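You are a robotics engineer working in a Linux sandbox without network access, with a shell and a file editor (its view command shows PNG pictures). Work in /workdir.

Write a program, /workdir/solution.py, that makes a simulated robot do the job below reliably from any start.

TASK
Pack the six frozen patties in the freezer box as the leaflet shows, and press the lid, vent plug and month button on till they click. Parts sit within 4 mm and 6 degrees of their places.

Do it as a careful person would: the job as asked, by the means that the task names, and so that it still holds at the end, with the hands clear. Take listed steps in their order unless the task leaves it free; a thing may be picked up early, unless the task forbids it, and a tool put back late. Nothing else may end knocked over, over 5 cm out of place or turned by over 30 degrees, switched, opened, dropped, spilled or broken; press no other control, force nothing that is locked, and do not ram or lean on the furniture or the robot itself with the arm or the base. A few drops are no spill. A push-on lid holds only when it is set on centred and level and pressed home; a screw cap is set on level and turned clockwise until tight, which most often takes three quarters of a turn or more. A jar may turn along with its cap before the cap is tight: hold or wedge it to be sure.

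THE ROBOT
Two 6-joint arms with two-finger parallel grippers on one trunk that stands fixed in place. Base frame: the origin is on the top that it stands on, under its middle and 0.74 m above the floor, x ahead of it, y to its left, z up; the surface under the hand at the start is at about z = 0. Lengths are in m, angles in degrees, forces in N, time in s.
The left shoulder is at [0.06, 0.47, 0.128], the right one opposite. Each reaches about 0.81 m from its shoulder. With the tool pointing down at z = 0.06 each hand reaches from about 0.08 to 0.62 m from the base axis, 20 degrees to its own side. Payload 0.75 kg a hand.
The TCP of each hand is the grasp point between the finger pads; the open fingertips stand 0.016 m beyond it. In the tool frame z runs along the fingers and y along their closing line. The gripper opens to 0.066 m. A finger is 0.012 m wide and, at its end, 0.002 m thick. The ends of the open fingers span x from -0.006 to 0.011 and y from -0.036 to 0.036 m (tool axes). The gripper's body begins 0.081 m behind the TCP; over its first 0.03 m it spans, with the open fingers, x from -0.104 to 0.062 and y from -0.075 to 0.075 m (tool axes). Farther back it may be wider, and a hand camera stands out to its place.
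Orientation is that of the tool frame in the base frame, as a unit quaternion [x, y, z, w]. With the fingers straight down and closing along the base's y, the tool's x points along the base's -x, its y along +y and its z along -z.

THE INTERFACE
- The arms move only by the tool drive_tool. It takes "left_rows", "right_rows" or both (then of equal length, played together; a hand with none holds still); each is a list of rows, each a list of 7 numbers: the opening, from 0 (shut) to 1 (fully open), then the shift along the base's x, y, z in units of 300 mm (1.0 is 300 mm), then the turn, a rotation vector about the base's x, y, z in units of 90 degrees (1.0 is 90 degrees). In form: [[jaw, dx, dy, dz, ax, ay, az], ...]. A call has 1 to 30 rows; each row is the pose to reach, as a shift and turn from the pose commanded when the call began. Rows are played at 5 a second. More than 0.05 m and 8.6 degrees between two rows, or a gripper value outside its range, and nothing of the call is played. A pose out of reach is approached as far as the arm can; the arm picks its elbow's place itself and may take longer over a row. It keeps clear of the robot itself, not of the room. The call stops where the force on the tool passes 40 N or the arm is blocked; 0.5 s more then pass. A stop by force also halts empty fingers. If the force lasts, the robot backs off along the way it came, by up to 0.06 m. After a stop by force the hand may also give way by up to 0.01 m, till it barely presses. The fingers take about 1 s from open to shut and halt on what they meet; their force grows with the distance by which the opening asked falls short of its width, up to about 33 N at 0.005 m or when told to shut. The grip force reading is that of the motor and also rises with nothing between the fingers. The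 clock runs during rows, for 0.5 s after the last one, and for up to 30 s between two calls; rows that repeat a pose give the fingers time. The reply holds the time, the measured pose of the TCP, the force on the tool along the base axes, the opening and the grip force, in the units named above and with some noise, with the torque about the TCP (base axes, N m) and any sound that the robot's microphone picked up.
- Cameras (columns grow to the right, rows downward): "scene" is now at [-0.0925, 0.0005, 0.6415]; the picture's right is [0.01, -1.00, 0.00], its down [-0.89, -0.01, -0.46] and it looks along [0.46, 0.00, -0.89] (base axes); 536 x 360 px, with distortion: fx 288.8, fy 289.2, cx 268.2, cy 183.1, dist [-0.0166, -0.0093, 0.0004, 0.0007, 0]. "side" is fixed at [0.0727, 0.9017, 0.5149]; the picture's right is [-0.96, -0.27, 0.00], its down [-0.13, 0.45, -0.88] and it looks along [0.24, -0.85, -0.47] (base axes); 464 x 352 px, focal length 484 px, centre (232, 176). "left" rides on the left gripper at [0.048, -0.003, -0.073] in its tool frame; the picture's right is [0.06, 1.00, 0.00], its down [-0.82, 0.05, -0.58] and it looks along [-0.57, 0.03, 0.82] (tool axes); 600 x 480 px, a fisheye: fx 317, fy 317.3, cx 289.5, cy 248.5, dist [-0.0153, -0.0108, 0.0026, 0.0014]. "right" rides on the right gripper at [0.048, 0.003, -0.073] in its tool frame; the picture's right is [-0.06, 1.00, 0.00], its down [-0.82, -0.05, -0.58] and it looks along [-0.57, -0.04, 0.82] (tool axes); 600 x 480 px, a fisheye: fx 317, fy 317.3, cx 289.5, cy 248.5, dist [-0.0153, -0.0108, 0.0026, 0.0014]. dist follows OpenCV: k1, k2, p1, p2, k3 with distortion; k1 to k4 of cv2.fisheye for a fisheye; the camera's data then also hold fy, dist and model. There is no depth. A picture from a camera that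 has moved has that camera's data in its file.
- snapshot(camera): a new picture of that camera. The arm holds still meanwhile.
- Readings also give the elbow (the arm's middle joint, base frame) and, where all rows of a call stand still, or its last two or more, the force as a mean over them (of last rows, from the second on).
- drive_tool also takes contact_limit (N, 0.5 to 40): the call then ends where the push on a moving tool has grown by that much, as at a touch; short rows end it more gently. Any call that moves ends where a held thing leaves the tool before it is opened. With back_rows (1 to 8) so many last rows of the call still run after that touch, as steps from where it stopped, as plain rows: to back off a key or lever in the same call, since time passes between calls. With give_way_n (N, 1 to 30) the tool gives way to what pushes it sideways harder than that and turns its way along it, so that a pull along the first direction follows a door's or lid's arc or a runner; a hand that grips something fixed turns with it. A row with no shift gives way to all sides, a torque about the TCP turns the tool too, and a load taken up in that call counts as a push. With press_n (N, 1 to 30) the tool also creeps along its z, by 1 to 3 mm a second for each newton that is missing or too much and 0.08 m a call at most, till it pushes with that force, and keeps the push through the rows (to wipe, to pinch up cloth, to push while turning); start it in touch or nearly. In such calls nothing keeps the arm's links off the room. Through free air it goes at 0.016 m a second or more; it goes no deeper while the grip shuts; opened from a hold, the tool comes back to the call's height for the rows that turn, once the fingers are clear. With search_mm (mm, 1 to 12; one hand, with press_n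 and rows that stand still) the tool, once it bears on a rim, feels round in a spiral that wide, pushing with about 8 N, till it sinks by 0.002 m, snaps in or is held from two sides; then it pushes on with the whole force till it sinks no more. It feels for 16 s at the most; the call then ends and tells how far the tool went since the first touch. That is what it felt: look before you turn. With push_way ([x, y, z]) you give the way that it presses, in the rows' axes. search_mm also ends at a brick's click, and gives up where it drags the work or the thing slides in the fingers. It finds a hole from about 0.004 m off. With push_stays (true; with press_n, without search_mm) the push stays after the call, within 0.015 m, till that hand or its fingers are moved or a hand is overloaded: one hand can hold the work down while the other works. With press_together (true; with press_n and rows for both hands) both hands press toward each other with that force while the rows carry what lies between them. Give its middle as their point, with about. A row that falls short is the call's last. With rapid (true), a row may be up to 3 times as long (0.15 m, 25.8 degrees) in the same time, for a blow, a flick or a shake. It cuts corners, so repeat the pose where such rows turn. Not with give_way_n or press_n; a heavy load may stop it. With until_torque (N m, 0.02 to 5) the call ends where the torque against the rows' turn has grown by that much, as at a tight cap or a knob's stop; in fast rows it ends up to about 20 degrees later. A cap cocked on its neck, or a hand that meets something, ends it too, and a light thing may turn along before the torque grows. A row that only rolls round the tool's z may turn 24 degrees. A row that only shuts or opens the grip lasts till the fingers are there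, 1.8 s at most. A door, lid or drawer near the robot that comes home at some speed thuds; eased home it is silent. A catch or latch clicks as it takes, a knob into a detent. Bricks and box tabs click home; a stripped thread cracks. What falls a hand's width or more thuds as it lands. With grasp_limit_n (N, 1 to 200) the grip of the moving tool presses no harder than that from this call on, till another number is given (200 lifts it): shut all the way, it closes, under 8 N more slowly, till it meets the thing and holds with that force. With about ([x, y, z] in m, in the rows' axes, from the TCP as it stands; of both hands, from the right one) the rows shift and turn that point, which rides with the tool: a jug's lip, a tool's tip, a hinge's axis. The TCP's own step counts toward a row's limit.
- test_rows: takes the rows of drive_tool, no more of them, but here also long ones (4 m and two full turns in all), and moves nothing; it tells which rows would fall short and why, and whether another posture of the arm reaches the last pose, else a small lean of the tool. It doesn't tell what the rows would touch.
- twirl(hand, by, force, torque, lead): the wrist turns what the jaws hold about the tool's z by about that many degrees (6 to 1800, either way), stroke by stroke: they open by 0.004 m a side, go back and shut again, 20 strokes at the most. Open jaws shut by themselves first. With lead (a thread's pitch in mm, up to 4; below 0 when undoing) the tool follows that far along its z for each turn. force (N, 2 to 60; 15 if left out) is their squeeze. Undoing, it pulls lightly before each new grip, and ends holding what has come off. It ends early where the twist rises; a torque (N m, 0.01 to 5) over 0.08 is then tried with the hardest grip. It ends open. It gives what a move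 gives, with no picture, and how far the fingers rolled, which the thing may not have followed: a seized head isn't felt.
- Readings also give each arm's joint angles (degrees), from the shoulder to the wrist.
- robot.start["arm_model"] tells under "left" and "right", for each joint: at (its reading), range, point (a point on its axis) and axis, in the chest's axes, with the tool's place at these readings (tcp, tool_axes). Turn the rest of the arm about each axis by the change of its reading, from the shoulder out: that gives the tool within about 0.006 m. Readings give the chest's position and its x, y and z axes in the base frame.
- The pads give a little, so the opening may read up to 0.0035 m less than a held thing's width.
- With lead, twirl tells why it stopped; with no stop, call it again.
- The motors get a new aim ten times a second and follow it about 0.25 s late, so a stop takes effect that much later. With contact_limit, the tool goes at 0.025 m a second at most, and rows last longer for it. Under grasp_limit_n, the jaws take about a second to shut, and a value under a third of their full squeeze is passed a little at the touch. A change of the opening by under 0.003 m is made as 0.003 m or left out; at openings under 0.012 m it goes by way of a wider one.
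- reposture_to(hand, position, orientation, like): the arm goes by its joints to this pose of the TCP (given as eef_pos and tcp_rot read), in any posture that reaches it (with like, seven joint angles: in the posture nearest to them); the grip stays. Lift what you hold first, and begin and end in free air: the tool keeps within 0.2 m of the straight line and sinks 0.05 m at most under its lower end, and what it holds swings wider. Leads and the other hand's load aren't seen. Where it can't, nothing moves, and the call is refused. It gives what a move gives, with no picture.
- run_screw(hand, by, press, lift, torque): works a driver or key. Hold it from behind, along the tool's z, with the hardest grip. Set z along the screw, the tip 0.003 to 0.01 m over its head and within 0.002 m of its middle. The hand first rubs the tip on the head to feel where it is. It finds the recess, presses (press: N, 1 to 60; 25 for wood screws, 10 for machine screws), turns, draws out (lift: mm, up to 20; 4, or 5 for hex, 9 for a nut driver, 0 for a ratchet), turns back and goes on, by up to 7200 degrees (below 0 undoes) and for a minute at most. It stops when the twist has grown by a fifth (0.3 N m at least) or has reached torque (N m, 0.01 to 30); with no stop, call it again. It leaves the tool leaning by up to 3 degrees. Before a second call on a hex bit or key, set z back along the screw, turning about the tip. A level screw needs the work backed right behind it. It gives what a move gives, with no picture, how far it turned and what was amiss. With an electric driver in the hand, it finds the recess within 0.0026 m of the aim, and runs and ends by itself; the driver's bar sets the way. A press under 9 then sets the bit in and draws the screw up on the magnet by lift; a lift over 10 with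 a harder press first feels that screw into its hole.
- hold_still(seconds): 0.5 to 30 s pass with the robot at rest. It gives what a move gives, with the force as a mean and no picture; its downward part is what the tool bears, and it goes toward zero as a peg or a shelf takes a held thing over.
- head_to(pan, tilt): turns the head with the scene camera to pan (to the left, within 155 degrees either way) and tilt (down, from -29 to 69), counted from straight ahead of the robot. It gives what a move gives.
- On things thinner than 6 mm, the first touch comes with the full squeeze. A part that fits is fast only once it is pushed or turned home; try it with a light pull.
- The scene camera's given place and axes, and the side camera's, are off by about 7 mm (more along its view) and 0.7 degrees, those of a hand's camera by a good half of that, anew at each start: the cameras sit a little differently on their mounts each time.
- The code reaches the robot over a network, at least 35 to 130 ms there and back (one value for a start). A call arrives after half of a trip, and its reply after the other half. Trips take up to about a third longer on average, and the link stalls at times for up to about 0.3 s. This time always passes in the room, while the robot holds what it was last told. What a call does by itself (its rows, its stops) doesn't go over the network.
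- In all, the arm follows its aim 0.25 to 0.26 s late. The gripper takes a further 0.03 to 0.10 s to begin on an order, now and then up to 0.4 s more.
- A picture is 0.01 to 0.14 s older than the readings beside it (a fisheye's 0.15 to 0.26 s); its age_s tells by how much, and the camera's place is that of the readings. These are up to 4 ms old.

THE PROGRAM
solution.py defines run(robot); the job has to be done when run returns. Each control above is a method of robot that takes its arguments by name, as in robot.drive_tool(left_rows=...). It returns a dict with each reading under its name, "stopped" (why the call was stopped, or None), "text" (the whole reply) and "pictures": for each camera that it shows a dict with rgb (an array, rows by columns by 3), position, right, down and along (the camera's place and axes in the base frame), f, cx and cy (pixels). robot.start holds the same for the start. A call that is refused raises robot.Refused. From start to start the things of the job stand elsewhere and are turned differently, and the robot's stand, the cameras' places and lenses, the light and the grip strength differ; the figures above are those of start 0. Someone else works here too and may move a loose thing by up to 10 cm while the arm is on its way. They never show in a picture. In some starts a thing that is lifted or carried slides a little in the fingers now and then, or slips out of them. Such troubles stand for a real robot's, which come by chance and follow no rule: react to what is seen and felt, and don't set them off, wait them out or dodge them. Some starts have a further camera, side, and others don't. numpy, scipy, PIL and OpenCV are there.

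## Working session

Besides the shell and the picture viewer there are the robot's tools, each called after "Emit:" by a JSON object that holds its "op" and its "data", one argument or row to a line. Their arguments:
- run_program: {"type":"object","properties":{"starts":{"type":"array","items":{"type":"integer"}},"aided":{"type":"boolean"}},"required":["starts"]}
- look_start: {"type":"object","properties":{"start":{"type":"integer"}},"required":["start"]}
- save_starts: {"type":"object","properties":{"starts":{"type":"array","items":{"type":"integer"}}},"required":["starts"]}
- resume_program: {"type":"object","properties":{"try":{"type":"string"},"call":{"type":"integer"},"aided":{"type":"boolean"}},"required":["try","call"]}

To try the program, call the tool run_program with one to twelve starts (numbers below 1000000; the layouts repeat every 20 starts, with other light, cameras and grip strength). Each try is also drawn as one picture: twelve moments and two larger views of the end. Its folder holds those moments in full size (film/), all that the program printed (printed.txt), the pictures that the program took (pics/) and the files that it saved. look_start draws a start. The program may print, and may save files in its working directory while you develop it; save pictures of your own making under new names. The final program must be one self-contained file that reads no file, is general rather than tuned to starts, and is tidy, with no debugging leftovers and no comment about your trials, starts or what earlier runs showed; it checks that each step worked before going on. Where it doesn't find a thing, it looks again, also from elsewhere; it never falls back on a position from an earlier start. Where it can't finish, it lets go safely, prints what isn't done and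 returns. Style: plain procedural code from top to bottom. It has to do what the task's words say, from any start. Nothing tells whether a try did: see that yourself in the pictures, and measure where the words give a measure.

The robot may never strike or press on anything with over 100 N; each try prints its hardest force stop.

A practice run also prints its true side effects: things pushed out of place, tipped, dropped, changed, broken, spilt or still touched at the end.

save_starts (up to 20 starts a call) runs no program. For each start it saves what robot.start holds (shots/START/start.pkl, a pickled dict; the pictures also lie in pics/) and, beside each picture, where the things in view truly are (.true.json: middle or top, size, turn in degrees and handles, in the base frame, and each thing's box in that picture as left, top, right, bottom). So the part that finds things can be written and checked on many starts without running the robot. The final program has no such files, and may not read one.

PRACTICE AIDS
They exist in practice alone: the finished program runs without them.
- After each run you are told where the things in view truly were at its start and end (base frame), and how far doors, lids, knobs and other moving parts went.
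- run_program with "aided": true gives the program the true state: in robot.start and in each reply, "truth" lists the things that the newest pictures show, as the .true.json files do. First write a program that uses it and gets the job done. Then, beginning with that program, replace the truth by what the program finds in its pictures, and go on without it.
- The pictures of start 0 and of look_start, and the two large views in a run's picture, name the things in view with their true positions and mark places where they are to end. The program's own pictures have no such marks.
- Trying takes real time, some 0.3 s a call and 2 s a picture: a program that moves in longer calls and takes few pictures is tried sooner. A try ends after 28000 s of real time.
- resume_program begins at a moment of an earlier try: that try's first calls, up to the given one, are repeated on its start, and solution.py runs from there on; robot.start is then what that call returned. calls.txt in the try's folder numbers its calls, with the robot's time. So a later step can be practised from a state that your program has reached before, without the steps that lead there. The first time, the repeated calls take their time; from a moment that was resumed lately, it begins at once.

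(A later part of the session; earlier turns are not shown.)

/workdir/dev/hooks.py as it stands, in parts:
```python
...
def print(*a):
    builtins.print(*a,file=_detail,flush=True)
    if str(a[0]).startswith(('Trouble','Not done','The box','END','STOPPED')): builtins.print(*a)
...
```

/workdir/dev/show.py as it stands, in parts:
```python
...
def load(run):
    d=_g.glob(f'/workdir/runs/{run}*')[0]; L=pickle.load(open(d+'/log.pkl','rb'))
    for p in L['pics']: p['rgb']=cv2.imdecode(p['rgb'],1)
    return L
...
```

```bash
cd /workdir/dev && grep -n -B6 -A10 "ASKEW" ../runs/022_start132/detail.txt | cut -c1-180;  grep -n -B32 -A6 "Trouble" ../runs/022_start132/detail.txt | cut -c1-180; grep -h ASKEW ../runs/021*/detail.txt | cut -c1-150
```

```text
11-   > lower z 0.0695 miss [ 0.6  0.8 -1.2  0.2  0.  -0.5] F [-0.7 -0.7  4.7] 0.0012
12-   > release opening 0.0147 
13-  [6] box 0.60 n213 at [227.   -6.3  73.5] 2.3 moved [ 7.1 -0.4  0.5  1.8] true [0.216, -0.014] z0.0 y-175.0 t0
14-  [7] box 0.59 n214 at [227.2  -7.3  73.8] 2.3 moved [ 0.2 -1.   0.3 -0. ] true [0.216, -0.014] z0.0 y-175.0 t0
15-===== deliver [102.8, 42] ('rack', [0.343, 0.417])
16-  [8] rack 0.68 n231 at [340.9 422.6   5.3] -93.9 moved [-1.6  5.1  3.3 -3.9] true [0.345, 0.408] z0.004 y-90.0 t0
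17:  [9] rack ASKEW 3 0.73 n166 at [340.4 417.3   5.8] -94.2 moved [-0.5 -5.3  0.5 -0.4] true [0.345, 0.408] z0.004 y-90.0 t0
18-   > lower z 0.0319 miss [ 1.7  0.6 -0.5  0.  -0.2  0.3] F [-1.5 -0.3  3.4] 0.0005
19-   > grasp rack left yaw -4 wrist 7 lean 1 room 0.150 opening 0.0073 
20-  [10] held rack 0.57 n127 at [-11.2  -0.3  25.2] change [-3.2 -0.3 -1.   0.3  0.1  0.1]
21-  [11] held rack 0.66 n127 at [-11.3   0.1  25. ] change [-0.1  0.5 -0.2  0.1 -0.3 -0.2]
22-  [11] box 0.90 n101 at [225.9  -5.7  73. ] 2.4 moved [-1.3  1.6 -0.8  0.2] true [0.216, -0.014] z0.0 y-175.0 t0
23-  [12] held rack 0.64 n128 at [-11.3   0.3  25.1] change [ 0.   0.2  0.   0.1 -0.   0. ]
24-  [12] box 0.94 n94 at [225.2  -6.3  73.1] 2.2 moved [-0.7 -0.5  0.1 -0.2] true [0.216, -0.014] z0.0 y-175.0 t0
25-  [13] held rack 0.64 n128 at [-11.3   0.3  25.1] change [ 0.  0.  0.  0.  0. -0.]
26-   > lower z 0.0921 miss [-0.5 -0.2 -0.9  0.1  0.1 -0.2] F [-0.2  0.4  2.2] 0.0009
27-   > lower z 0.0282 miss [ 0.   2.2 -4.   0.9 -0.1  0.1] F [-0.3 -0.8 19.2] 0.004
28-   > release opening 0.0181 
29-  [14] box 0.65 n212 at [230.9  -7.4  73.4] 3.3 moved [ 5.6 -1.1  0.3  1. ] true [0.218, -0.014] z0.0 y-174.0 t0
30:  [14] rack ASKEW 3 0.77 n243 at [232.4  -6.3   5.3] -176.8 moved [ 1.5  1.1  0.9 -0.1] true [0.219, -0.015] z0.004 y-174.0 t0
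31-   > check_seat off rack [1.5 1.1 0.9] 
32-===== deliver [188.4, 90] ('patty', [0.283, 0.28])
33-  [15] patty 1.00 n60 at [287.6 284.1   2.7] 0.0 moved [5.1 4.1 0.7 0. ] true [0.282, 0.269] z0.004 y-90.0 t0
34-  [16] patty 0.97 n60 at [286.1 277.5   3.3] 0.0 moved [-1.5 -6.6  0.6  0. ] true [0.282, 0.269] z0.004 y-90.0 t0
35-   > lower z 0.0295 miss [ 0.1 -0.2  0.9  0.1  0.3  0.2] F [ 0.9 -0.4  3.9] -0.0009
36-   > grasp patty left yaw -130 wrist -89 lean -0 room 0.166 opening 0.0528 
37-  [17] held patty 1.00 n50 at [ 0.3  0.  23.3] change [-2.5  0.  -1.1  0.  -0.1  0. ]
38-  [18] held patty 1.00 n50 at [ 0.2  0.1 23.2] change [-0.2  0.1 -0.1 -0.   0.1  0. ]
39-  [18] rack 0.76 n104 at [227.8 -11.    4.2] -176.7 moved [-3.1 -3.6 -0.2  0. ] true [0.219, -0.015] z0.004 y-174.0 t0
40-  [19] held patty 1.00 n50 at [ 0.2  0.1 23.3] change [0.  0.  0.  0.  0.1 0. ]
54-   > lower z 0.0432 miss [-0.3  0.8  0.8  0.1  0.2 -0.1] F [ 1.  -1.2  2.9] -0.0008
55-   > drag [ 4. -0.] F 5 9 11 9 9 10 10 10 11 10 13 11 8 
56-  [23] rack 0.83 n241 at [226.2 -13.3   4. ] -175.4 moved [ 0.1 -0.2 -0.2  0.1] true [0.218, -0.016] z0.004 y-173.0 t0
57-  [23] patty 1.00 n60 at [185.7 -17.9   7.1] -175.4 moved [ 2.9 -1.1 -0.9 -0. ] true [0.178, -0.022] z0.008 y40.0 t0
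58-   > check_seat off patty [ 2.9 -1.1 -0.9] 
59-   > lower z 0.0430 miss [ 0.1 -1.1  0.5 -0.2  0.1  0. ] F [ 0.3 -2.6  2.7] -0.0005
60-   > drag [-2.9  1.1] F 6 6 9 11 11 10 11 11 8 8 9 9 
61-  [24] rack 0.80 n242 at [226.3 -13.3   4.1] -175.4 moved [ 0.1  0.   0.1 -0. ] true [0.218, -0.016] z0.004 y-173.0 t0
62-  [24] patty 1.00 n60 at [183.2 -16.    8.5] -175.4 moved [ 0.3  0.7  0.4 -0. ] true [0.175, -0.02] z0.008 y40.0 t0
63-   > check_seat off patty [0.3 0.7 0.4] 
64-===== deliver [395.8, 209] ('patty', [0.383, 0.28])
65-  [25] patty 1.00 n60 at [383.3 280.8   2.3] -0.0 moved [ 0.8  0.8  0.3 -0. ] true [0.382, 0.269] z0.004 y40.0 t0
66-  [26] patty 0.88 n60 at [383.4 276.1   3.3] 0.0 moved [ 0.1 -4.7  1.   0. ] true [0.382, 0.269] z0.004 y40.0 t0
67-   > lower z 0.0295 miss [-0.2 -0.8 -0.8 -0.1  0.  -0.2] F [ 1.5 -1.1  3.3] 0.0008
68-   > grasp patty left yaw -110 wrist -79 lean -0 room 0.112 opening 0.0526 
69-  [27] held patty 1.00 n48 at [ 1.1  0.  24.7] change [-1.7  0.  -0.6 -0.  -0.1  0. ]
70-  [28] held patty 1.00 n48 at [ 1.   0.1 24.7] change [-0.2  0.1  0.  -0.  -0.   0. ]
71-  [28] rack 0.78 n111 at [225.   -9.3   4.1] -175.3 moved [-1.3  4.   0.   0.1] true [0.218, -0.016] z0.004 y-173.0 t0
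72-  [29] held patty 1.00 n49 at [ 1.   0.2 24.7] change [-0.   0.1  0.  -0.  -0.   0. ]
73-  [29] rack 0.76 n107 at [224.9  -9.4   4.1] -175.4 moved [-0.1 -0.1 -0.  -0.1] true [0.218, -0.016] z0.004 y-173.0 t0
74-  [30] held patty 1.00 n49 at [ 1.   0.2 24.7] change [ 0.  0. -0. -0. -0.  0.]
75-   > lower z 0.0917 miss [-0.2  0.1 -1.2  0.1  0.2 -0. ] F [-0.4 -1.   4.3] 0.0012
76-   > lower z 0.0390 miss [ 1.  -1.   1.5 -0.4 -0.2 -0. ] F [-2.4  7.9  0.9] -0.0015
77-   > release opening 0.0549 
78-  [31] rack 0.77 n164 at [226.5 -10.5   4.2] -175.0 moved [ 1.7 -1.1  0.1  0.4] true [0.219, -0.017] z0.004 y-173.0 t0
79-  [31] patty 1.00 n60 at [268.9  -6.    8.3] -175.0 moved [-1.   0.7  0.1  0. ] true [0.261, -0.011] z0.008 y156.0 t0
80-   > check_seat off patty [-1.   0.7  0.1] 
81-  [32] box 0.79 n214 at [229.9 -12.7  73. ] 4.8 moved [ 3.4 -2.2 -0.2 -0.2] true [0.218, -0.016] z0.0 y-173.0 t0
82-===== deliver [486.2, 258] ('rack', [0.478, 0.417])
83-  [33] rack 0.73 n231 at [480.4 416.3   4.1] -92.5 moved [ 2.9 -1.2  2.1 -2.5] true [0.482, 0.408] z0.004 y-90.0 t0
84-  [34] rack NOT FOUND true [0.446, 0.388] z0.004 y-90.0 t0
85-  [35] rack NOT FOUND true [0.446, 0.388] z0.004 y-90.0 t0
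86:Trouble: the rack is not where it was
87-===== survey [507.1, 269] 
88-  [36] scene
89-  [37] box 1.00 n217 at [235.  -17.1  73. ] 9.1 moved [  2.9 -16.1  -0.    1.8] true [0.218, -0.016] z0.0 y-173.0 t0
90-   > survey leaflet [0.563 0.064] lid[ 480 -293] rack[453 392] rack[ 348 -303] patty[ 293 -168] patty[ 390 -165] patty[ 490 -163] patty[493 272] plug[110 275] button[ 115 -165] 
91-  [38] box 0.85 n216 at [229.  -13.2  73.1] 4.8 moved [-6.   3.9  0.2 -4.3] true [0.218, -0.016] z0.0 y-173.0 t0
92-===== deliver [545.2, 280] ('rack', [0.453, 0.392])
--
206-  [88] box 0.56 n87 at [231.5 -21.1  73. ] 7.1 moved [-0.  -0.1  0.   0. ] true [0.219, -0.016] z0.0 y-173.0 t0
207-  [89] held lid 1.00 n103 at [-8.5 -0.  19.3] change [ 0. -0. -0. -0. -0. -0.]
208-   > lower z 0.0982 miss [ 0.1  0.2 -1.1 -0.1  0.1 -0.1] F [0.1 2.7 2. ] 0.0011
209-   > lower z 0.0982 miss [ 0.1  0.2 -1.1 -0.1  0.1 -0.1] F [0.1 2.7 2. ] 0.0011
210-SOUND [1095.1, 593] heard: snap
211-   > press 1 6 9 13 14 12 17 16 20 18 21 20 22 26 7 
212-   > release opening 0.0272 
213-  [90] lid 1.00 n167 at [231.6 -13.3  77.5] 5.4 moved [ 0.1  7.8  0.5 -1.7] true [0.222, -0.014] z0.065 y7.0 t0
214-===== deliver [1124.1, 606] ('plug', [0.11, 0.275])
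215-  [91] plug 0.74 n137 at [110.1 277.8   1.2] -0.0 moved [ 0.1  2.8 -0.8 -0. ] true [0.104, 0.276] z0.0 y177.0 t0
216-  [92] plug 0.74 n137 at [109.4 277.3   0.5] -0.0 moved [-0.7 -0.5 -0.7 -0. ] true [0.104, 0.276] z0.0 y177.0 t0
217-   > lower z 0.0210 miss [ 0.9 -0.1 -0.1 -0.5 -0.2  0.1] F [ 0.  -0.7  4.6] 0.0001
218-   > grasp plug left yaw -80 wrist -4 lean 1 room 0.084 opening 0.0229 
219-  [93] held plug 0.85 n106 at [ 2.2 -0.  19.2] change [-0.6 -0.  -0.4  0.  -0.3 -0. ]
220-  [94] held plug 0.73 n105 at [ 2.7  0.  18.5] change [ 0.5  0.1 -0.8  0.   0.6  0. ]
221-  [94] lid 1.00 n131 at [231.2 -15.9  77.6] 5.5 moved [-0.4 -2.6  0.1  0. ] true [0.222, -0.014] z0.065 y7.0 t0
222-  [95] held plug 0.77 n105 at [ 3.   0.1 18. ] change [ 0.3  0.  -0.4 -0.   0.5  0. ]
223-  [95] lid 1.00 n126 at [231.3 -16.6  77.9] 5.5 moved [ 0.1 -0.7  0.2  0. ] true [0.222, -0.014] z0.065 y7.0 t0
224-  [96] held plug 0.79 n105 at [ 3.1  0.  17.9] change [ 0.1 -0.  -0.1 -0.   0.3 -0. ]
225-   > lower z 0.0989 miss [ 0.3 -0.2 -3.2  0.2  0.1 -0.1] F [-0.5  2.5 10.9] 0.0032
226-  [97] held plug 0.85 n105 at [ 2.9  0.  18.5] change [-0.3 -0.   0.6  0.   0.8 -0. ]
227-  [97] lid 1.00 n148 at [221.8 -18.6  77.5] 5.8 moved [-9.5 -2.  -0.4  0.3] true [0.213, -0.016] z0.065 y8.0 t0
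228-  [98] held plug 0.80 n105 at [ 3.1  0.1 18.4] change [ 0.2  0.  -0.1 -0.   0.5  0. ]
229-  [98] lid 1.00 n125 at [221.8 -19.1  77.6] 5.8 moved [-0.  -0.5  0.1  0.1] true [0.213, -0.016] z0.065 y8.0 t0
230-  [99] held plug 0.77 n106 at [ 3.2  0.  18.3] change [ 0.1 -0.  -0.1  0.   0.2 -0. ]
231-   > lower z 0.0993 miss [ 0.2 -0.3 -3.6  0.   0.2 -0.1] F [-2.2  8.   6.3] 0.0036
232-  [100] held plug 0.81 n106 at [ 3.2  0.1 18.1] change [ 0.1  0.  -0.2 -0.  -0.   0. ]
233-  [100] lid 1.00 n146 at [221.8 -19.3  77.6] 5.9 moved [ 0.  -0.2  0.1  0. ] true [0.213, -0.016] z0.065 y8.0 t0
234-  [101] held plug 0.76 n106 at [ 3.4  0.1 18. ] change [ 0.1  0.  -0.1 -0.   0.2  0. ]
235-  [101] lid 1.00 n125 at [221.9 -19.5  77.7] 5.9 moved [ 0.  -0.2  0.1  0. ] true [0.213, -0.016] z0.065 y8.0 t0
236-  [102] held plug 0.77 n106 at [ 3.3  0.1 18.1] change [-0.  -0.   0.1  0.   0.1 -0. ]
237-   > lower z 0.0991 miss [ 0.   1.5 -3.3  0.7  0.2 -0.1] F [-0.9  1.2 11.5] 0.0033
238:Trouble: the plug does not go down to its seat
239-   > lower z 0.0201 miss [-0.5  0.  -0.1  0.1 -0.1 -0.3] F [ 0.1 -1.2  8. ] 0.0001
240-   > release opening 0.0348 
241-===== survey [1256.0, 686] 
242-  [103] scene
243-  [104] lid 1.00 n155 at [216.  -23.7  77.3] 7.7 moved [  8.5 -21.2   0.3   1.7] true [0.204, -0.018] z0.065 y8.0 t0
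244-   > survey leaflet [0.569 0.059] plug[118 270] button[ 123 -170] 
  [14] rack ASKEW 10 0.82 n235 at [313.4 169.7  15.2] 35.4 moved [-4.1  9.7 13.2 -1. ] true [0.307, 0.165] z0.0 y-144.0 t10
  [15] rack ASKEW 10 0.84 n158 at [312.2 169.3  15. ] 35.4 moved [-1.1 -0.4 -0.1  0. ] true [0.307, 0.165] z0.0 y-144.0 t10
  [81] rack ASKEW 9 0.81 n231 at [ 301.3 -188.9   14.2] -40.0 moved [ 6.3 -1.4 12.2 -3.6] true [0.302, -0.179] z0.0 y-37.0 t9
  [82] rack ASKEW 9 0.74 n165 at [ 301.2 -189.3   14.6] -40.1 moved [-0.  -0.4  0.4 -0.1] true [0.302, -0.179] z0.0 y-37.0 t9
  [14] rack ASKEW 8 0.84 n237 at [292.8 215.1  12.1] 40.0 moved [ 0.3  5.1 10.1 -2.2] true [0.287, 0.211] z0.0 y-139.0 t8
  [15] rack ASKEW 8 0.82 n165 at [292.7 215.4  13. ] 40.0 moved [-0.1  0.3  0.9 -0. ] true [0.287, 0.211] z0.0 y-139.0 t8
  [11] rack ASKEW 8 0.82 n234 at [290.9 308.1  16.5] 66.5 moved [-4.1  0.6 14.5 -5.7] true [0.293, 0.318] z0.004 y-112.0 t8
  [12] rack ASKEW 8 0.82 n160 at [294.2 306.8  17.2] 66.4 moved [ 3.2 -1.3  0.6 -0.1] true [0.293, 0.318] z0.004 y-112.0 t8
```

```bash
cd /workdir/dev && sed -n '1,14p;93,128p;186,207p;244,300p' ../runs/022_start132/detail.txt | cut -c1-170; cat show.py
```

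```text
  fingers 1.00
  fingers 1.00
===== survey [20.5, 6] 
  [2] scene
  [3] box 0.78 n244 at [290.1  57.4  72.9] -35.6 moved [-6.9 -9.6 -0.1 -3.4] true [0.286, 0.05] z0.0 y147.0 t0
   > survey leaflet [0.553 0.068] lid[ 470 -288] rack[478 417] rack[ 338 -295] rack[343 417] patty[383 280] patty[283 280] patty[483 280] patty[ 380 -160] patty[ 283 -160
  [4] box 0.80 n140 at [292.2  60.2  72.9] -36.3 moved [ 2.1  2.8  0.  -0.7] true [0.286, 0.05] z0.0 y147.0 t0
  [5] box 0.89 n138 at [293.   59.1  72.9] -36.6 moved [ 0.8 -1.1 -0.  -0.3] true [0.286, 0.05] z0.0 y147.0 t0
   > lower z 0.0709 miss [ 1.2 -0.5  0.3 -0.2 -0.3 -0. ] F [0.2 0.9 3.3] -0.0003
   > grasp box left yaw -37 wrist 18 lean 0 room 0.144 opening 0.0027 
   > lower z 0.0695 miss [ 0.6  0.8 -1.2  0.2  0.  -0.5] F [-0.7 -0.7  4.7] 0.0012
   > release opening 0.0147 
  [6] box 0.60 n213 at [227.   -6.3  73.5] 2.3 moved [ 7.1 -0.4  0.5  1.8] true [0.216, -0.014] z0.0 y-175.0 t0
  [7] box 0.59 n214 at [227.2  -7.3  73.8] 2.3 moved [ 0.2 -1.   0.3 -0. ] true [0.216, -0.014] z0.0 y-175.0 t0
  [39] rack 0.77 n240 at [445.6 394.6   3.8] -92.2 moved [-6.9  2.1  1.8 -2.2] true [0.446, 0.388] z0.004 y-90.0 t0
  [40] rack 0.75 n166 at [446.4 393.3   4.4] -92.1 moved [ 0.8 -1.2  0.6  0.1] true [0.446, 0.388] z0.004 y-90.0 t0
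   > lower z 0.0304 miss [ 0.4 -0.2 -0.3 -0.   0.3 -0.1] F [1.3 0.1 3.6] 0.0003
   > grasp rack left yaw -2 wrist 9 lean -0 room 0.058 opening 0.0073 
  [41] held rack 0.63 n131 at [-8.4  0.2 24.9] change [-0.4  0.2 -0.5 -0.4  0.8  0.1]
  [42] held rack 0.61 n131 at [-8.4  0.3 24.9] change [-0.1  0.   0.   0.2  0.1 -0.1]
  [42] box 0.99 n100 at [228.8 -14.5  73.2] 5.0 moved [-0.2 -1.3  0.1  0.2] true [0.218, -0.016] z0.0 y-173.0 t0
  [43] held rack 0.60 n131 at [-8.5  0.3 24.9] change [-0.  0.  0.  0. -0. -0.]
  [43] box 0.99 n97 at [228.8 -14.5  73.2] 5.0 moved [ 0.  0.  0. -0.] true [0.218, -0.016] z0.0 y-173.0 t0
  [44] held rack 0.59 n131 at [-8.5  0.3 24.9] change [-0.  0.  0.  0.  0. -0.]
   > lower z 0.0918 miss [ 0.7  0.1  0.5  0.3 -0.1  0.1] F [ 0.1 -2.8  2.8] -0.0005
   > lower z 0.0500 miss [ 0.   0.9 -1.3  0.1  0.1  0. ] F [-3.8 11.4  4. ] 0.0013
   > release opening 0.0192 
  [45] box 0.87 n213 at [229.4 -14.9  73. ] 5.1 moved [ 0.6 -0.4 -0.2  0. ] true [0.219, -0.016] z0.0 y-173.0 t0
  [45] rack 0.75 n232 at [230.1 -15.5  26.6] -174.9 moved [ 0.8 -0.5  0.6  0. ] true [0.221, -0.017] z0.026 y-173.0 t0
   > check_seat off rack [ 0.8 -0.5  0.6] 
===== deliver [621.7, 323] ('patty', [0.493, 0.272])
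  [46] patty 1.00 n60 at [488.7 275.1   2.4] 0.0 moved [-3.8  2.6  0.4  0. ] true [0.482, 0.269] z0.004 y-20.0 t0
  [47] patty 0.97 n60 at [487.  272.8   3.2] 0.0 moved [-1.7 -2.3  0.8  0. ] true [0.482, 0.269] z0.004 y-20.0 t0
   > lower z 0.0294 miss [-0.7 -0.3 -0.4 -0.1  0.2 -0.3] F [ 2.5 -0.3  4.3] 0.0004
   > grasp patty left yaw -90 wrist -65 lean 0 room 0.033 opening 0.0528 
  [48] held patty 0.98 n50 at [ 2.7 -0.  23.3] change [-0.1 -0.  -1.4  0.  -0.2 -0. ]
  [49] held patty 1.00 n50 at [ 2.7  0.1 22.9] change [-0.   0.1 -0.4 -0.  -0.1  0. ]
  [49] rack 0.77 n133 at [227.  -17.7  25.8] -174.8 moved [-2.4 -2.8 -0.2  0.1] true [0.221, -0.017] z0.026 y-173.0 t0
  [50] held patty 1.00 n50 at [ 2.7  0.1 22.9] change [ 0.   0.  -0.1 -0.  -0.   0. ]
  [50] rack 0.76 n165 at [227.1 -16.9  25.8] -174.8 moved [ 0.1  0.8 -0.   0. ] true [0.221, -0.017] z0.026 y-173.0 t0
  [51] held patty 1.00 n50 at [ 2.7  0.1 22.9] change [-0.  0.  0. -0. -0.  0.]
   > lower z 0.0899 miss [ 0.1  0.4 -0.9  0.1 -0.1  0. ] F [ 0.7 -1.1  2.5] 0.0009
   > lower z 0.0517 miss [ 0.2  0.7 -1.4  0.5  0.1  0.2] F [  1.7 -10.6  11.7] 0.0014
   > release opening 0.0569 
  [52] rack 0.83 n238 at [226.4 -15.7  25.8] -174.7 moved [-0.7  1.2 -0.   0.1] true [0.22, -0.015] z0.026 y-173.0 t0
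  [52] patty 1.00 n60 at [182.9 -20.6  30.1] 5.3 moved [-0.2 -0.8  0.3  0. ] true [0.177, -0.022] z0.03 y75.0 t0
   > check_seat off patty [-0.2 -0.8  0.3] 
  [53] box 0.98 n212 at [232.6 -17.4  73. ] 7.6 moved [ 6.2 -1.7  0.2  2.2] true [0.219, -0.016] z0.0 y-173.0 t0
===== deliver [724.1, 378] ('patty', [0.293, -0.168])
  [54] patty 1.00 n60 at [ 293.3 -171.9    2. ] 0.0 moved [ 0.8 -4.4 -0.   0. ] true [0.282, -0.169] z0.004 y110.0 t0
  [79] rack 0.87 n134 at [231.7 -19.2  47.9] 7.7 moved [-0.1  2.4  0.2 -0. ] true [0.22, -0.015] z0.048 y8.0 t0
  [80] held patty 1.00 n48 at [ 3.   0.2 23.2] change [ 0.1  0.   0.  -0.  -0.1  0. ]
  [80] rack 0.83 n143 at [231.8 -19.4  48. ] 7.7 moved [ 0.1 -0.2  0.  -0. ] true [0.22, -0.015] z0.048 y8.0 t0
  [81] held patty 0.98 n48 at [ 2.9  0.2 23. ] change [-0.   0.  -0.3 -0.  -0.2  0. ]
   > lower z 0.0900 miss [-0.4  0.1 -0.   0.1 -0.1  0.1] F [0.9 0.4 3.6] 0.0
   > lower z 0.0739 miss [-0.4 -1.1 -1.7 -0.5  0.   0.1] F [ 1.3  4.3 10.9] 0.0017
   > release opening 0.0558 
  [82] rack 0.86 n209 at [231.7 -20.1  47.9] 7.8 moved [-0.1 -0.7 -0.1  0.2] true [0.22, -0.016] z0.048 y8.0 t0
  [82] patty 1.00 n60 at [188.5 -26.4  52.4] -172.2 moved [-0.1 -0.3  0.5  0. ] true [0.177, -0.022] z0.052 y87.0 t0
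   > check_seat off patty [-0.1 -0.3  0.5] 
  [83] box 0.88 n214 at [231.  -20.7  72.9] 7.4 moved [-0.7 -0.6  0.  -0.5] true [0.219, -0.016] z0.0 y-173.0 t0
===== deliver [1029.2, 554] ('lid', [0.48, -0.293])
  [84] lid 1.00 n186 at [ 485.6 -312.7   14.8] -90.1 moved [  5.6 -20.2   0.8  -0.1] true [0.48, -0.301] z0.004 y-90.0 t0
  [85] lid 1.00 n135 at [ 485.3 -312.6   14.9] -90.3 moved [-0.4  0.1  0.1 -0.2] true [0.48, -0.301] z0.004 y-90.0 t0
   > lower z 0.0349 miss [0.2 0.6 0.3 0.  0.  0.1] F [1.8 0.4 4.2] -0.0003
   > grasp lid right yaw -0 wrist -21 lean 0 room 0.092 opening 0.0155 
  [86] held lid 1.00 n103 at [-8.4 -0.  19.2] change [-0.4 -0.  -0.  -0.2  0.1  0.1]
  [87] held lid 1.00 n103 at [-8.6 -0.  19.3] change [-0.1  0.   0.   0.   0.   0.1]
  [87] box 0.57 n91 at [231.5 -21.   73. ] 7.1 moved [ 0.5 -0.4  0.1 -0.3] true [0.219, -0.016] z0.0 y-173.0 t0
  [88] held lid 1.00 n103 at [-8.6 -0.  19.3] change [ 0.  0. -0. -0. -0.  0.]
  [88] box 0.56 n87 at [231.5 -21.1  73. ] 7.1 moved [-0.  -0.1  0.   0. ] true [0.219, -0.016] z0.0 y-173.0 t0
  [89] held lid 1.00 n103 at [-8.5 -0.  19.3] change [ 0. -0. -0. -0. -0. -0.]
   > survey leaflet [0.569 0.059] plug[118 270] button[ 123 -170] 
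  [105] lid 1.00 n179 at [212.2 -19.8  77.4] 6.1 moved [-3.9  3.8  0.1 -1.6] true [0.204, -0.018] z0.065 y8.0 t0
===== deliver [1289.8, 697] ('plug', [0.118, 0.27])
  [106] plug 0.72 n136 at [110.2 275.8   1.6] 0.0 moved [-7.3  5.8 -0.4  0. ] true [0.105, 0.277] z0.0 y177.0 t0
  [107] plug 0.77 n137 at [110.1 275.8   0.8] 0.0 moved [-0.1 -0.  -0.8  0. ] true [0.105, 0.277] z0.0 y177.0 t0
   > lower z 0.0213 miss [ 0.5 -0.  -0.5  0.  -0.1  0.1] F [ 0.9 -1.   4.7] 0.0005
   > grasp plug left yaw -80 wrist -4 lean 0 room 0.086 opening 0.0229 
  [108] held plug 0.87 n106 at [ 2.9  0.  20.5] change [ 0.1  0.  -0.2  0.1 -0.3  0. ]
  [109] held plug 0.75 n106 at [ 3.5  0.1 19.5] change [ 0.7  0.  -1.   0.   0.8  0. ]
  [109] lid 1.00 n133 at [212.5 -22.2  77.4] 6.1 moved [ 0.3 -2.4 -0.   0. ] true [0.204, -0.018] z0.065 y8.0 t0
  [110] held plug 0.75 n106 at [ 3.9  0.1 19.1] change [ 0.3 -0.  -0.4  0.   0.6 -0. ]
  [110] lid 1.00 n128 at [212.6 -22.4  77.5] 6.1 moved [ 0.1 -0.2  0.1  0. ] true [0.204, -0.018] z0.065 y8.0 t0
  [111] held plug 0.75 n107 at [ 3.9  0.  19. ] change [ 0.1 -0.  -0.1  0.   0.1 -0. ]
   > lower z 0.1000 miss [ 0.1 -0.2 -4.   0.1  0.   0.2] F [-0.4  1.2  8.6] 0.004
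  [112] held plug 0.80 n106 at [ 3.6  0.1 19.4] change [-0.3  0.   0.4  0.  -0.5  0. ]
  [112] lid 1.00 n147 at [212.7 -22.5  77.5] 6.2 moved [ 0.1 -0.1  0.   0.1] true [0.204, -0.019] z0.065 y8.0 t0
  [113] held plug 0.75 n106 at [ 3.9  0.  19.1] change [ 0.3 -0.  -0.3  0.   0.5 -0. ]
  [113] lid 1.00 n126 at [212.7 -22.7  77.6] 6.2 moved [ 0.  -0.2  0.1  0. ] true [0.204, -0.019] z0.065 y8.0 t0
  [114] held plug 0.76 n107 at [ 4.  0. 19.] change [ 0.1 -0.  -0.1  0.   0.2 -0. ]
   > lower z 0.1000 miss [-0.1 -0.5 -3.7  0.1 -0.  -0.1] F [ 0.6 -3.4 11. ] 0.0037
  [115] held plug 0.83 n106 at [ 3.6  0.  19.5] change [-0.4 -0.   0.5  0.  -0.4 -0. ]
  [115] lid 1.00 n147 at [212.8 -22.9  77.6] 6.2 moved [ 0.1 -0.2  0.   0. ] true [0.199, -0.02] z0.065 y8.0 t0
  [116] held plug 0.76 n107 at [ 4.   0.  19.1] change [ 0.3 -0.  -0.4  0.   0.6 -0. ]
  [116] lid 1.00 n126 at [212.7 -23.   77.7] 6.3 moved [-0.1 -0.1  0.   0.1] true [0.199, -0.02] z0.065 y8.0 t0
  [117] held plug 0.76 n107 at [ 4.   0.  19.1] change [ 0.   0.  -0.   0.   0.1  0. ]
   > lower z 0.1001 miss [ 0.3  1.2 -2.7  0.5 -0.   0. ] F [ 0.5 -7.1 12.3] 0.0027
   > lower z 0.0987 miss [ 0.3  1.2 -3.9  0.5  0.   0. ] F [-0.5 -6.9 13.1] 0.0039
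   > release opening 0.0348 
  [118] lid 1.00 n165 at [212.3 -23.9  77.4] 6.7 moved [-0.4 -0.9 -0.3  0.5] true [0.199, -0.021] z0.065 y8.0 t0
  [118] plug 0.62 n137 at [158.5 -32.9  78.5] 6.7 moved [ 0.2 -2.7  1.2 -0. ] true [0.146, -0.029] z0.08 y174.0 t6
   > check_seat off plug [ 0.2 -2.7  1.2] 
   > lower z 0.1109 miss [-1.2  0.4 -2.5  0.3  0.1 -0.2] F [0.4 4.5 6.7] 0.0025
SOUND [1448.0, 798] heard: snap
   > press 13 7 13 10 17 13 19 17 19 19 19 25 0 
  [119] lid 0.99 n161 at [213.4 -23.4  77.4] 6.4 moved [ 1.1  0.5  0.1 -0.3] true [0.199, -0.021] z0.065 y9.0 t0
===== deliver [1471.7, 807] ('button', [0.123, -0.17])
  [120] button 0.78 n136 at [ 116.3 -163.2    2.1] 0.0 moved [-6.2  6.8  0.1  0. ] true [0.107, -0.164] z0.0 y33.0 t0
  [121] button 0.94 n135 at [ 116.2 -163.8    2. ] -0.0 moved [-0.2 -0.6 -0.1 -0. ] true [0.107, -0.164] z0.0 y33.0 t0
   > lower z 0.0225 miss [ 0.1  0.2 -0.2  0.  -0.  -0. ] F [0.5 1.5 3.7] 0.0002
   > grasp button right yaw 90 wrist 10 lean 0 room 0.036 opening 0.0351 
  [122] held button 0.97 n115 at [ 2.   0.1 20. ] change [-0.8  0.1  0.1 -0.  -0.5  0. ]
  [123] held button 0.80 n116 at [ 2.2  0.1 19.7] change [ 0.2 -0.  -0.2  0.   0.3 -0. ]
  [123] lid 0.99 n123 at [211.7 -25.1  77.1] 6.8 moved [-1.7 -1.7 -0.3  0.3] true [0.199, -0.021] z0.065 y9.0 t0
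  [124] held button 0.79 n116 at [ 2.2  0.1 19.6] change [ 0.1 -0.  -0.2  0.   0.1 -0. ]
  [124] lid 0.99 n119 at [211.6 -24.9  77.1] 6.7 moved [-0.1  0.2  0.  -0.1] true [0.199, -0.021] z0.065 y9.0 t0
  [125] held button 0.79 n116 at [ 2.3  0.1 19.5] change [ 0.1 -0.  -0.1  0.   0.2 -0. ]
   > lower z 0.1005 miss [-0.1 -1.5 -1.4 -0.4  0.1  0.1] F [2.8 7.6 8.6] 0.0014
   > lower z 0.0986 miss [-0.1  0.6 -0.7 -0.2  0.1  0. ] F [0.5 1.7 7.5] 0.0007
   > release opening 0.0472 
  [126] lid 0.99 n147 at [211.7 -25.2  77. ] 6.8 moved [ 0.1 -0.3 -0.1  0.1] true [0.199, -0.021] z0.065 y9.0 t0
  [126] button 0.70 n135 at [265.4 -19.2  78.8] 6.8 moved [-0.3 -0.4  1.8  0. ] true [0.252, -0.013] z0.079 y41.0 t0
   > check_seat off button [-0.3 -0.4  1.8] 
   > lower z 0.1105 miss [ 0.6  0.9  1.8  0.1 -0.2  0.2] F [1.7 3.8 6.1] -0.0018
SOUND [1561.2, 862] heard: snap
   > press 5 8 6 10 11 12 17 17 19 22 20 26 -2 
The box is packed; lid, vent plug and month button have clicked home.
END [1583.2, 873]
import sys; sys.path.insert(0,'/workdir/dev')
from u import *
import glob as _g
np.set_printoptions(suppress=True,linewidth=170)
for f in sorted(_g.glob('/workdir/src/[a-e]*.py')): exec(open(f).read())
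def load(run):
    d=_g.glob(f'/workdir/runs/{run}*')[0]; L=pickle.load(open(d+'/log.pkl','rb'))
    for p in L['pics']: p['rgb']=cv2.imdecode(p['rgb'],1)
    return L
def overlay(p,fits,s=1.5,g=.7,tag=''):
    im=cv2.resize(gam(p['rgb'],g),None,fx=s,fy=s,interpolation=cv2.INTER_CUBIC)
    for r in fits:
      if r:
        for u,w in zip(project(p,mapped(r['pose'],r['edges'][:,:3])),r['found']): cv2.circle(im,tuple(np.round(u*s+(s-1)/2).astype(int)),1,(0,255,0) if w>.3 else (255,0,255),-1)
    cv2.putText(im,tag,(4,22),0,.7,(255,255,0),2)
    return im
if __name__=='__main__':
    L=load(sys.argv[1]); ids=[int(x) for x in sys.argv[2].split(',')]; s=float(sys.argv[3]) if len(sys.argv)>3 else 1
    n=int(sys.argv[4]) if len(sys.argv)>4 else (2 if len(ids)<=4 else 3)
    tile([overlay(L['pics'][i],[f['fit'] for f in L['fits'] if f['pic']==i and len(sys.argv)<6],s,tag=str(i)) for i in ids],n)
```

```bash
cd /workdir/dev && python3 show.py 022_start132 95,96,6,14 1.3 2 && python3 - <<'E'
from show import *
L=load('022_start132')
for f in L['fits']:
    if f['fit'] and 'state' in f['fit'] and L['pics'][f['pic']]['h']=='left' and (f['pic']<24 or f['pic']>90):
        s=f['fit']['state']; c=np.sqrt(np.diag(f['fit']['cov']))
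        print(f['pic'],f['what'],'%.2f'%f['fit']['share'],np.round(np.degrees(s[:6]),1),np.round(s[6:9]*1e3,1),np.round(np.degrees(s[9:12]),1),'%.1f'%(s[12]*1e3),'sd',np.round(np.degrees(c[:6]),1))
E
```

```text
3 box 0.78 [ 0.2 -0.5 -0.5 -1.4  1.2 -0. ] [-0.5  0.9 -1.4] [1.  0.6 0. ] 1.4 sd [0.8 0.5 0.7 0.7 0.8 1.1]
4 box 0.80 [ 0.2 -0.6 -0.3 -1.4  1.5 -0.2] [ 2.   2.1 -1.2] [0.4 0.3 0.4] 1.3 sd [0.8 0.5 0.7 0.4 0.7 1.1]
5 box 0.89 [ 0.  -0.4 -0.2 -1.4  1.2 -0.5] [ 1.8  2.4 -2. ] [0.4 0.4 0.4] 1.8 sd [0.8 0.5 0.7 0.3 0.6 1.1]
6 box 0.60 [-0.1  0.1 -0.5 -1.3  1.2 -0.4] [ 1.5  2.2 -2.4] [0.4 0.5 0.4] 2.2 sd [0.7 0.5 0.7 0.3 0.6 1.1]
7 box 0.59 [ 0.1  0.3 -0.5 -1.2  1.  -0.3] [ 1.9  2.4 -2.5] [0.6 0.3 0.3] 2.3 sd [0.7 0.5 0.7 0.3 0.6 1.1]
8 rack 0.68 [ 0.1 -0.3  0.1 -1.2  0.6 -0.3] [ 1.8  2.6 -1.6] [0.8 0.4 0.3] 1.5 sd [0.6 0.4 0.6 0.3 0.6 1. ]
11 box 0.90 [ 0.  -0.3  0.1 -1.2  0.6 -0.3] [ 1.8  2.6 -1.6] [0.8 0.3 0.3] 1.5 sd [0.6 0.4 0.6 0.3 0.6 1. ]
12 box 0.94 [-0.  -0.3  0.5 -1.2  0.3 -0.3] [ 1.7  2.5 -2.2] [0.8 0.3 0.4] 2.1 sd [0.6 0.4 0.6 0.3 0.5 1. ]
14 box 0.65 [-0.  -0.1  0.4 -1.2  0.  -0.3] [ 2.   2.6 -2.2] [0.9 0.2 0.4] 2.1 sd [0.5 0.4 0.6 0.3 0.5 1. ]
15 patty 1.00 [-0.  -0.2  0.5 -1.2  0.  -0.3] [ 1.9  2.6 -2.1] [0.9 0.2 0.4] 2.0 sd [0.5 0.3 0.6 0.3 0.5 1. ]
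16 patty 0.97 [-0.  -0.2  0.6 -1.2  0.  -0.3] [ 1.9  2.6 -1.9] [0.9 0.3 0.4] 1.7 sd [0.5 0.3 0.6 0.3 0.5 1. ]
18 rack 0.76 [-0.2 -0.2  0.6 -0.8 -0.  -0.4] [ 1.4  2.1 -1.9] [0.6 0.5 0.5] 1.7 sd [0.5 0.3 0.6 0.3 0.5 1. ]
19 rack 0.84 [-0.5 -0.2  0.7 -0.1 -0.3 -0.4] [ 0.3  1.1 -1.9] [0.1 0.9 0.5] 1.6 sd [0.5 0.3 0.5 0.2 0.5 1. ]
21 rack 0.81 [-0.6 -0.2  0.7  0.  -0.3 -0.3] [ 0.1  0.9 -1.9] [-0.   1.1  0.5] 1.6 sd [0.4 0.3 0.5 0.2 0.5 1. ]
21 patty 0.98 [-0.6 -0.2  0.7  0.  -0.3 -0.3] [ 0.1  0.9 -1.9] [-0.   1.1  0.5] 1.6 sd [0.4 0.3 0.5 0.2 0.5 1. ]
22 rack 0.87 [-0.6 -0.2  0.7  0.1 -0.4 -0.3] [-0.   0.9 -1.9] [-0.1  1.1  0.5] 1.6 sd [0.4 0.3 0.5 0.2 0.5 1. ]
22 patty 1.00 [-0.6 -0.2  0.7  0.1 -0.4 -0.3] [-0.   0.9 -1.9] [-0.1  1.1  0.5] 1.6 sd [0.4 0.3 0.5 0.2 0.5 1. ]
23 rack 0.83 [-0.6 -0.3  0.7  0.2 -0.4 -0.3] [-0.1  0.8 -1.9] [-0.1  1.1  0.5] 1.6 sd [0.4 0.3 0.5 0.2 0.5 1. ]
23 patty 1.00 [-0.7 -0.3  0.7  0.2 -0.4 -0.3] [-0.1  0.8 -1.9] [-0.1  1.1  0.5] 1.6 sd [0.3 0.3 0.5 0.2 0.5 1. ]
91 plug 0.74 [-1.1 -0.1  0.3  1.6 -0.6 -0.5] [ 1.   1.3 -1.3] [0.2 0.2 0.8] 1.0 sd [0.3 0.3 0.4 0.2 0.3 1. ]
92 plug 0.74 [-1.2 -0.1  0.2  1.7 -0.5 -0.5] [ 1.1  1.3 -1.3] [0.2 0.2 0.8] 0.9 sd [0.3 0.3 0.3 0.2 0.3 1. ]
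94 lid 1.00 [-1.2 -0.1  0.1  1.8 -0.5 -0.5] [ 1.1  1.3 -1.3] [0.2 0.2 0.8] 0.9 sd [0.3 0.2 0.3 0.2 0.3 1. ]
95 lid 1.00 [-1.2 -0.1  0.1  1.9 -0.6 -0.5] [ 1.1  1.3 -1.4] [0.2 0.1 0.8] 0.8 sd [0.3 0.2 0.3 0.2 0.3 1. ]
97 lid 1.00 [-1.2 -0.   0.1  1.9 -0.7 -0.5] [ 1.2  1.3 -1.4] [0.2 0.1 0.8] 0.7 sd [0.3 0.2 0.3 0.2 0.3 1. ]
98 lid 1.00 [-1.2 -0.   0.1  1.9 -0.7 -0.5] [ 1.2  1.3 -1.4] [0.2 0.1 0.8] 0.8 sd [0.3 0.2 0.3 0.2 0.3 1. ]
100 lid 1.00 [-1.2 -0.1  0.1  2.  -0.7 -0.4] [ 1.2  1.3 -1.4] [0.2 0.1 0.8] 0.7 sd [0.3 0.2 0.4 0.2 0.3 1. ]
101 lid 1.00 [-1.2 -0.   0.1  2.  -0.8 -0.5] [ 1.2  1.3 -1.4] [0.2 0.1 0.8] 0.7 sd [0.3 0.2 0.3 0.2 0.3 1. ]
105 lid 1.00 [-1.2 -0.   0.1  2.  -0.8 -0.5] [ 1.2  1.3 -1.4] [0.2 0.1 0.8] 0.7 sd [0.3 0.2 0.4 0.2 0.3 1. ]
106 plug 0.72 [-1.2  0.   0.   2.  -0.8 -0.5] [ 1.2  1.3 -1.4] [0.2 0.1 0.8] 0.7 sd [0.3 0.2 0.3 0.2 0.3 1. ]
107 plug 0.77 [-1.2  0.  -0.1  2.  -0.7 -0.5] [ 1.3  1.4 -1.4] [0.2 0.1 0.7] 0.5 sd [0.3 0.2 0.3 0.2 0.3 1. ]
109 lid 1.00 [-1.2  0.1 -0.1  2.  -0.7 -0.4] [ 1.3  1.5 -1.4] [0.2 0.1 0.7] 0.5 sd [0.3 0.2 0.3 0.2 0.3 1. ]
110 lid 1.00 [-1.2  0.1 -0.2  2.  -0.7 -0.4] [ 1.3  1.5 -1.4] [0.1 0.1 0.7] 0.5 sd [0.3 0.2 0.3 0.2 0.3 1. ]
112 lid 1.00 [-1.2  0.1 -0.2  2.  -0.7 -0.4] [ 1.3  1.5 -1.4] [0.1 0.1 0.7] 0.3 sd [0.3 0.2 0.3 0.2 0.3 1. ]
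113 lid 1.00 [-1.2  0.1 -0.2  2.  -0.7 -0.4] [ 1.3  1.5 -1.4] [0.1 0.1 0.7] 0.3 sd [0.3 0.2 0.3 0.2 0.3 1. ]
115 lid 1.00 [-1.5  0.1 -0.2  1.8 -0.7 -0.6] [ 1.3  1.4 -1.4] [0.1 0.1 0.8] 0.3 sd [0.3 0.2 0.3 0.2 0.3 1. ]
116 lid 1.00 [-1.6  0.1 -0.2  1.7 -0.8 -0.6] [ 1.3  1.4 -1.4] [0.2 0.1 0.8] 0.3 sd [0.3 0.2 0.3 0.2 0.3 1. ]
118 lid 1.00 [-1.6  0.1 -0.2  1.8 -0.8 -0.7] [ 1.3  1.4 -1.4] [0.2 0.1 0.8] 0.3 sd [0.3 0.2 0.3 0.2 0.3 1. ]
118 plug 0.62 [-1.6  0.2 -0.2  1.8 -0.8 -0.7] [ 1.3  1.4 -1.4] [0.1 0.1 0.8] 0.2 sd [0.3 0.2 0.3 0.2 0.3 1. ]
```

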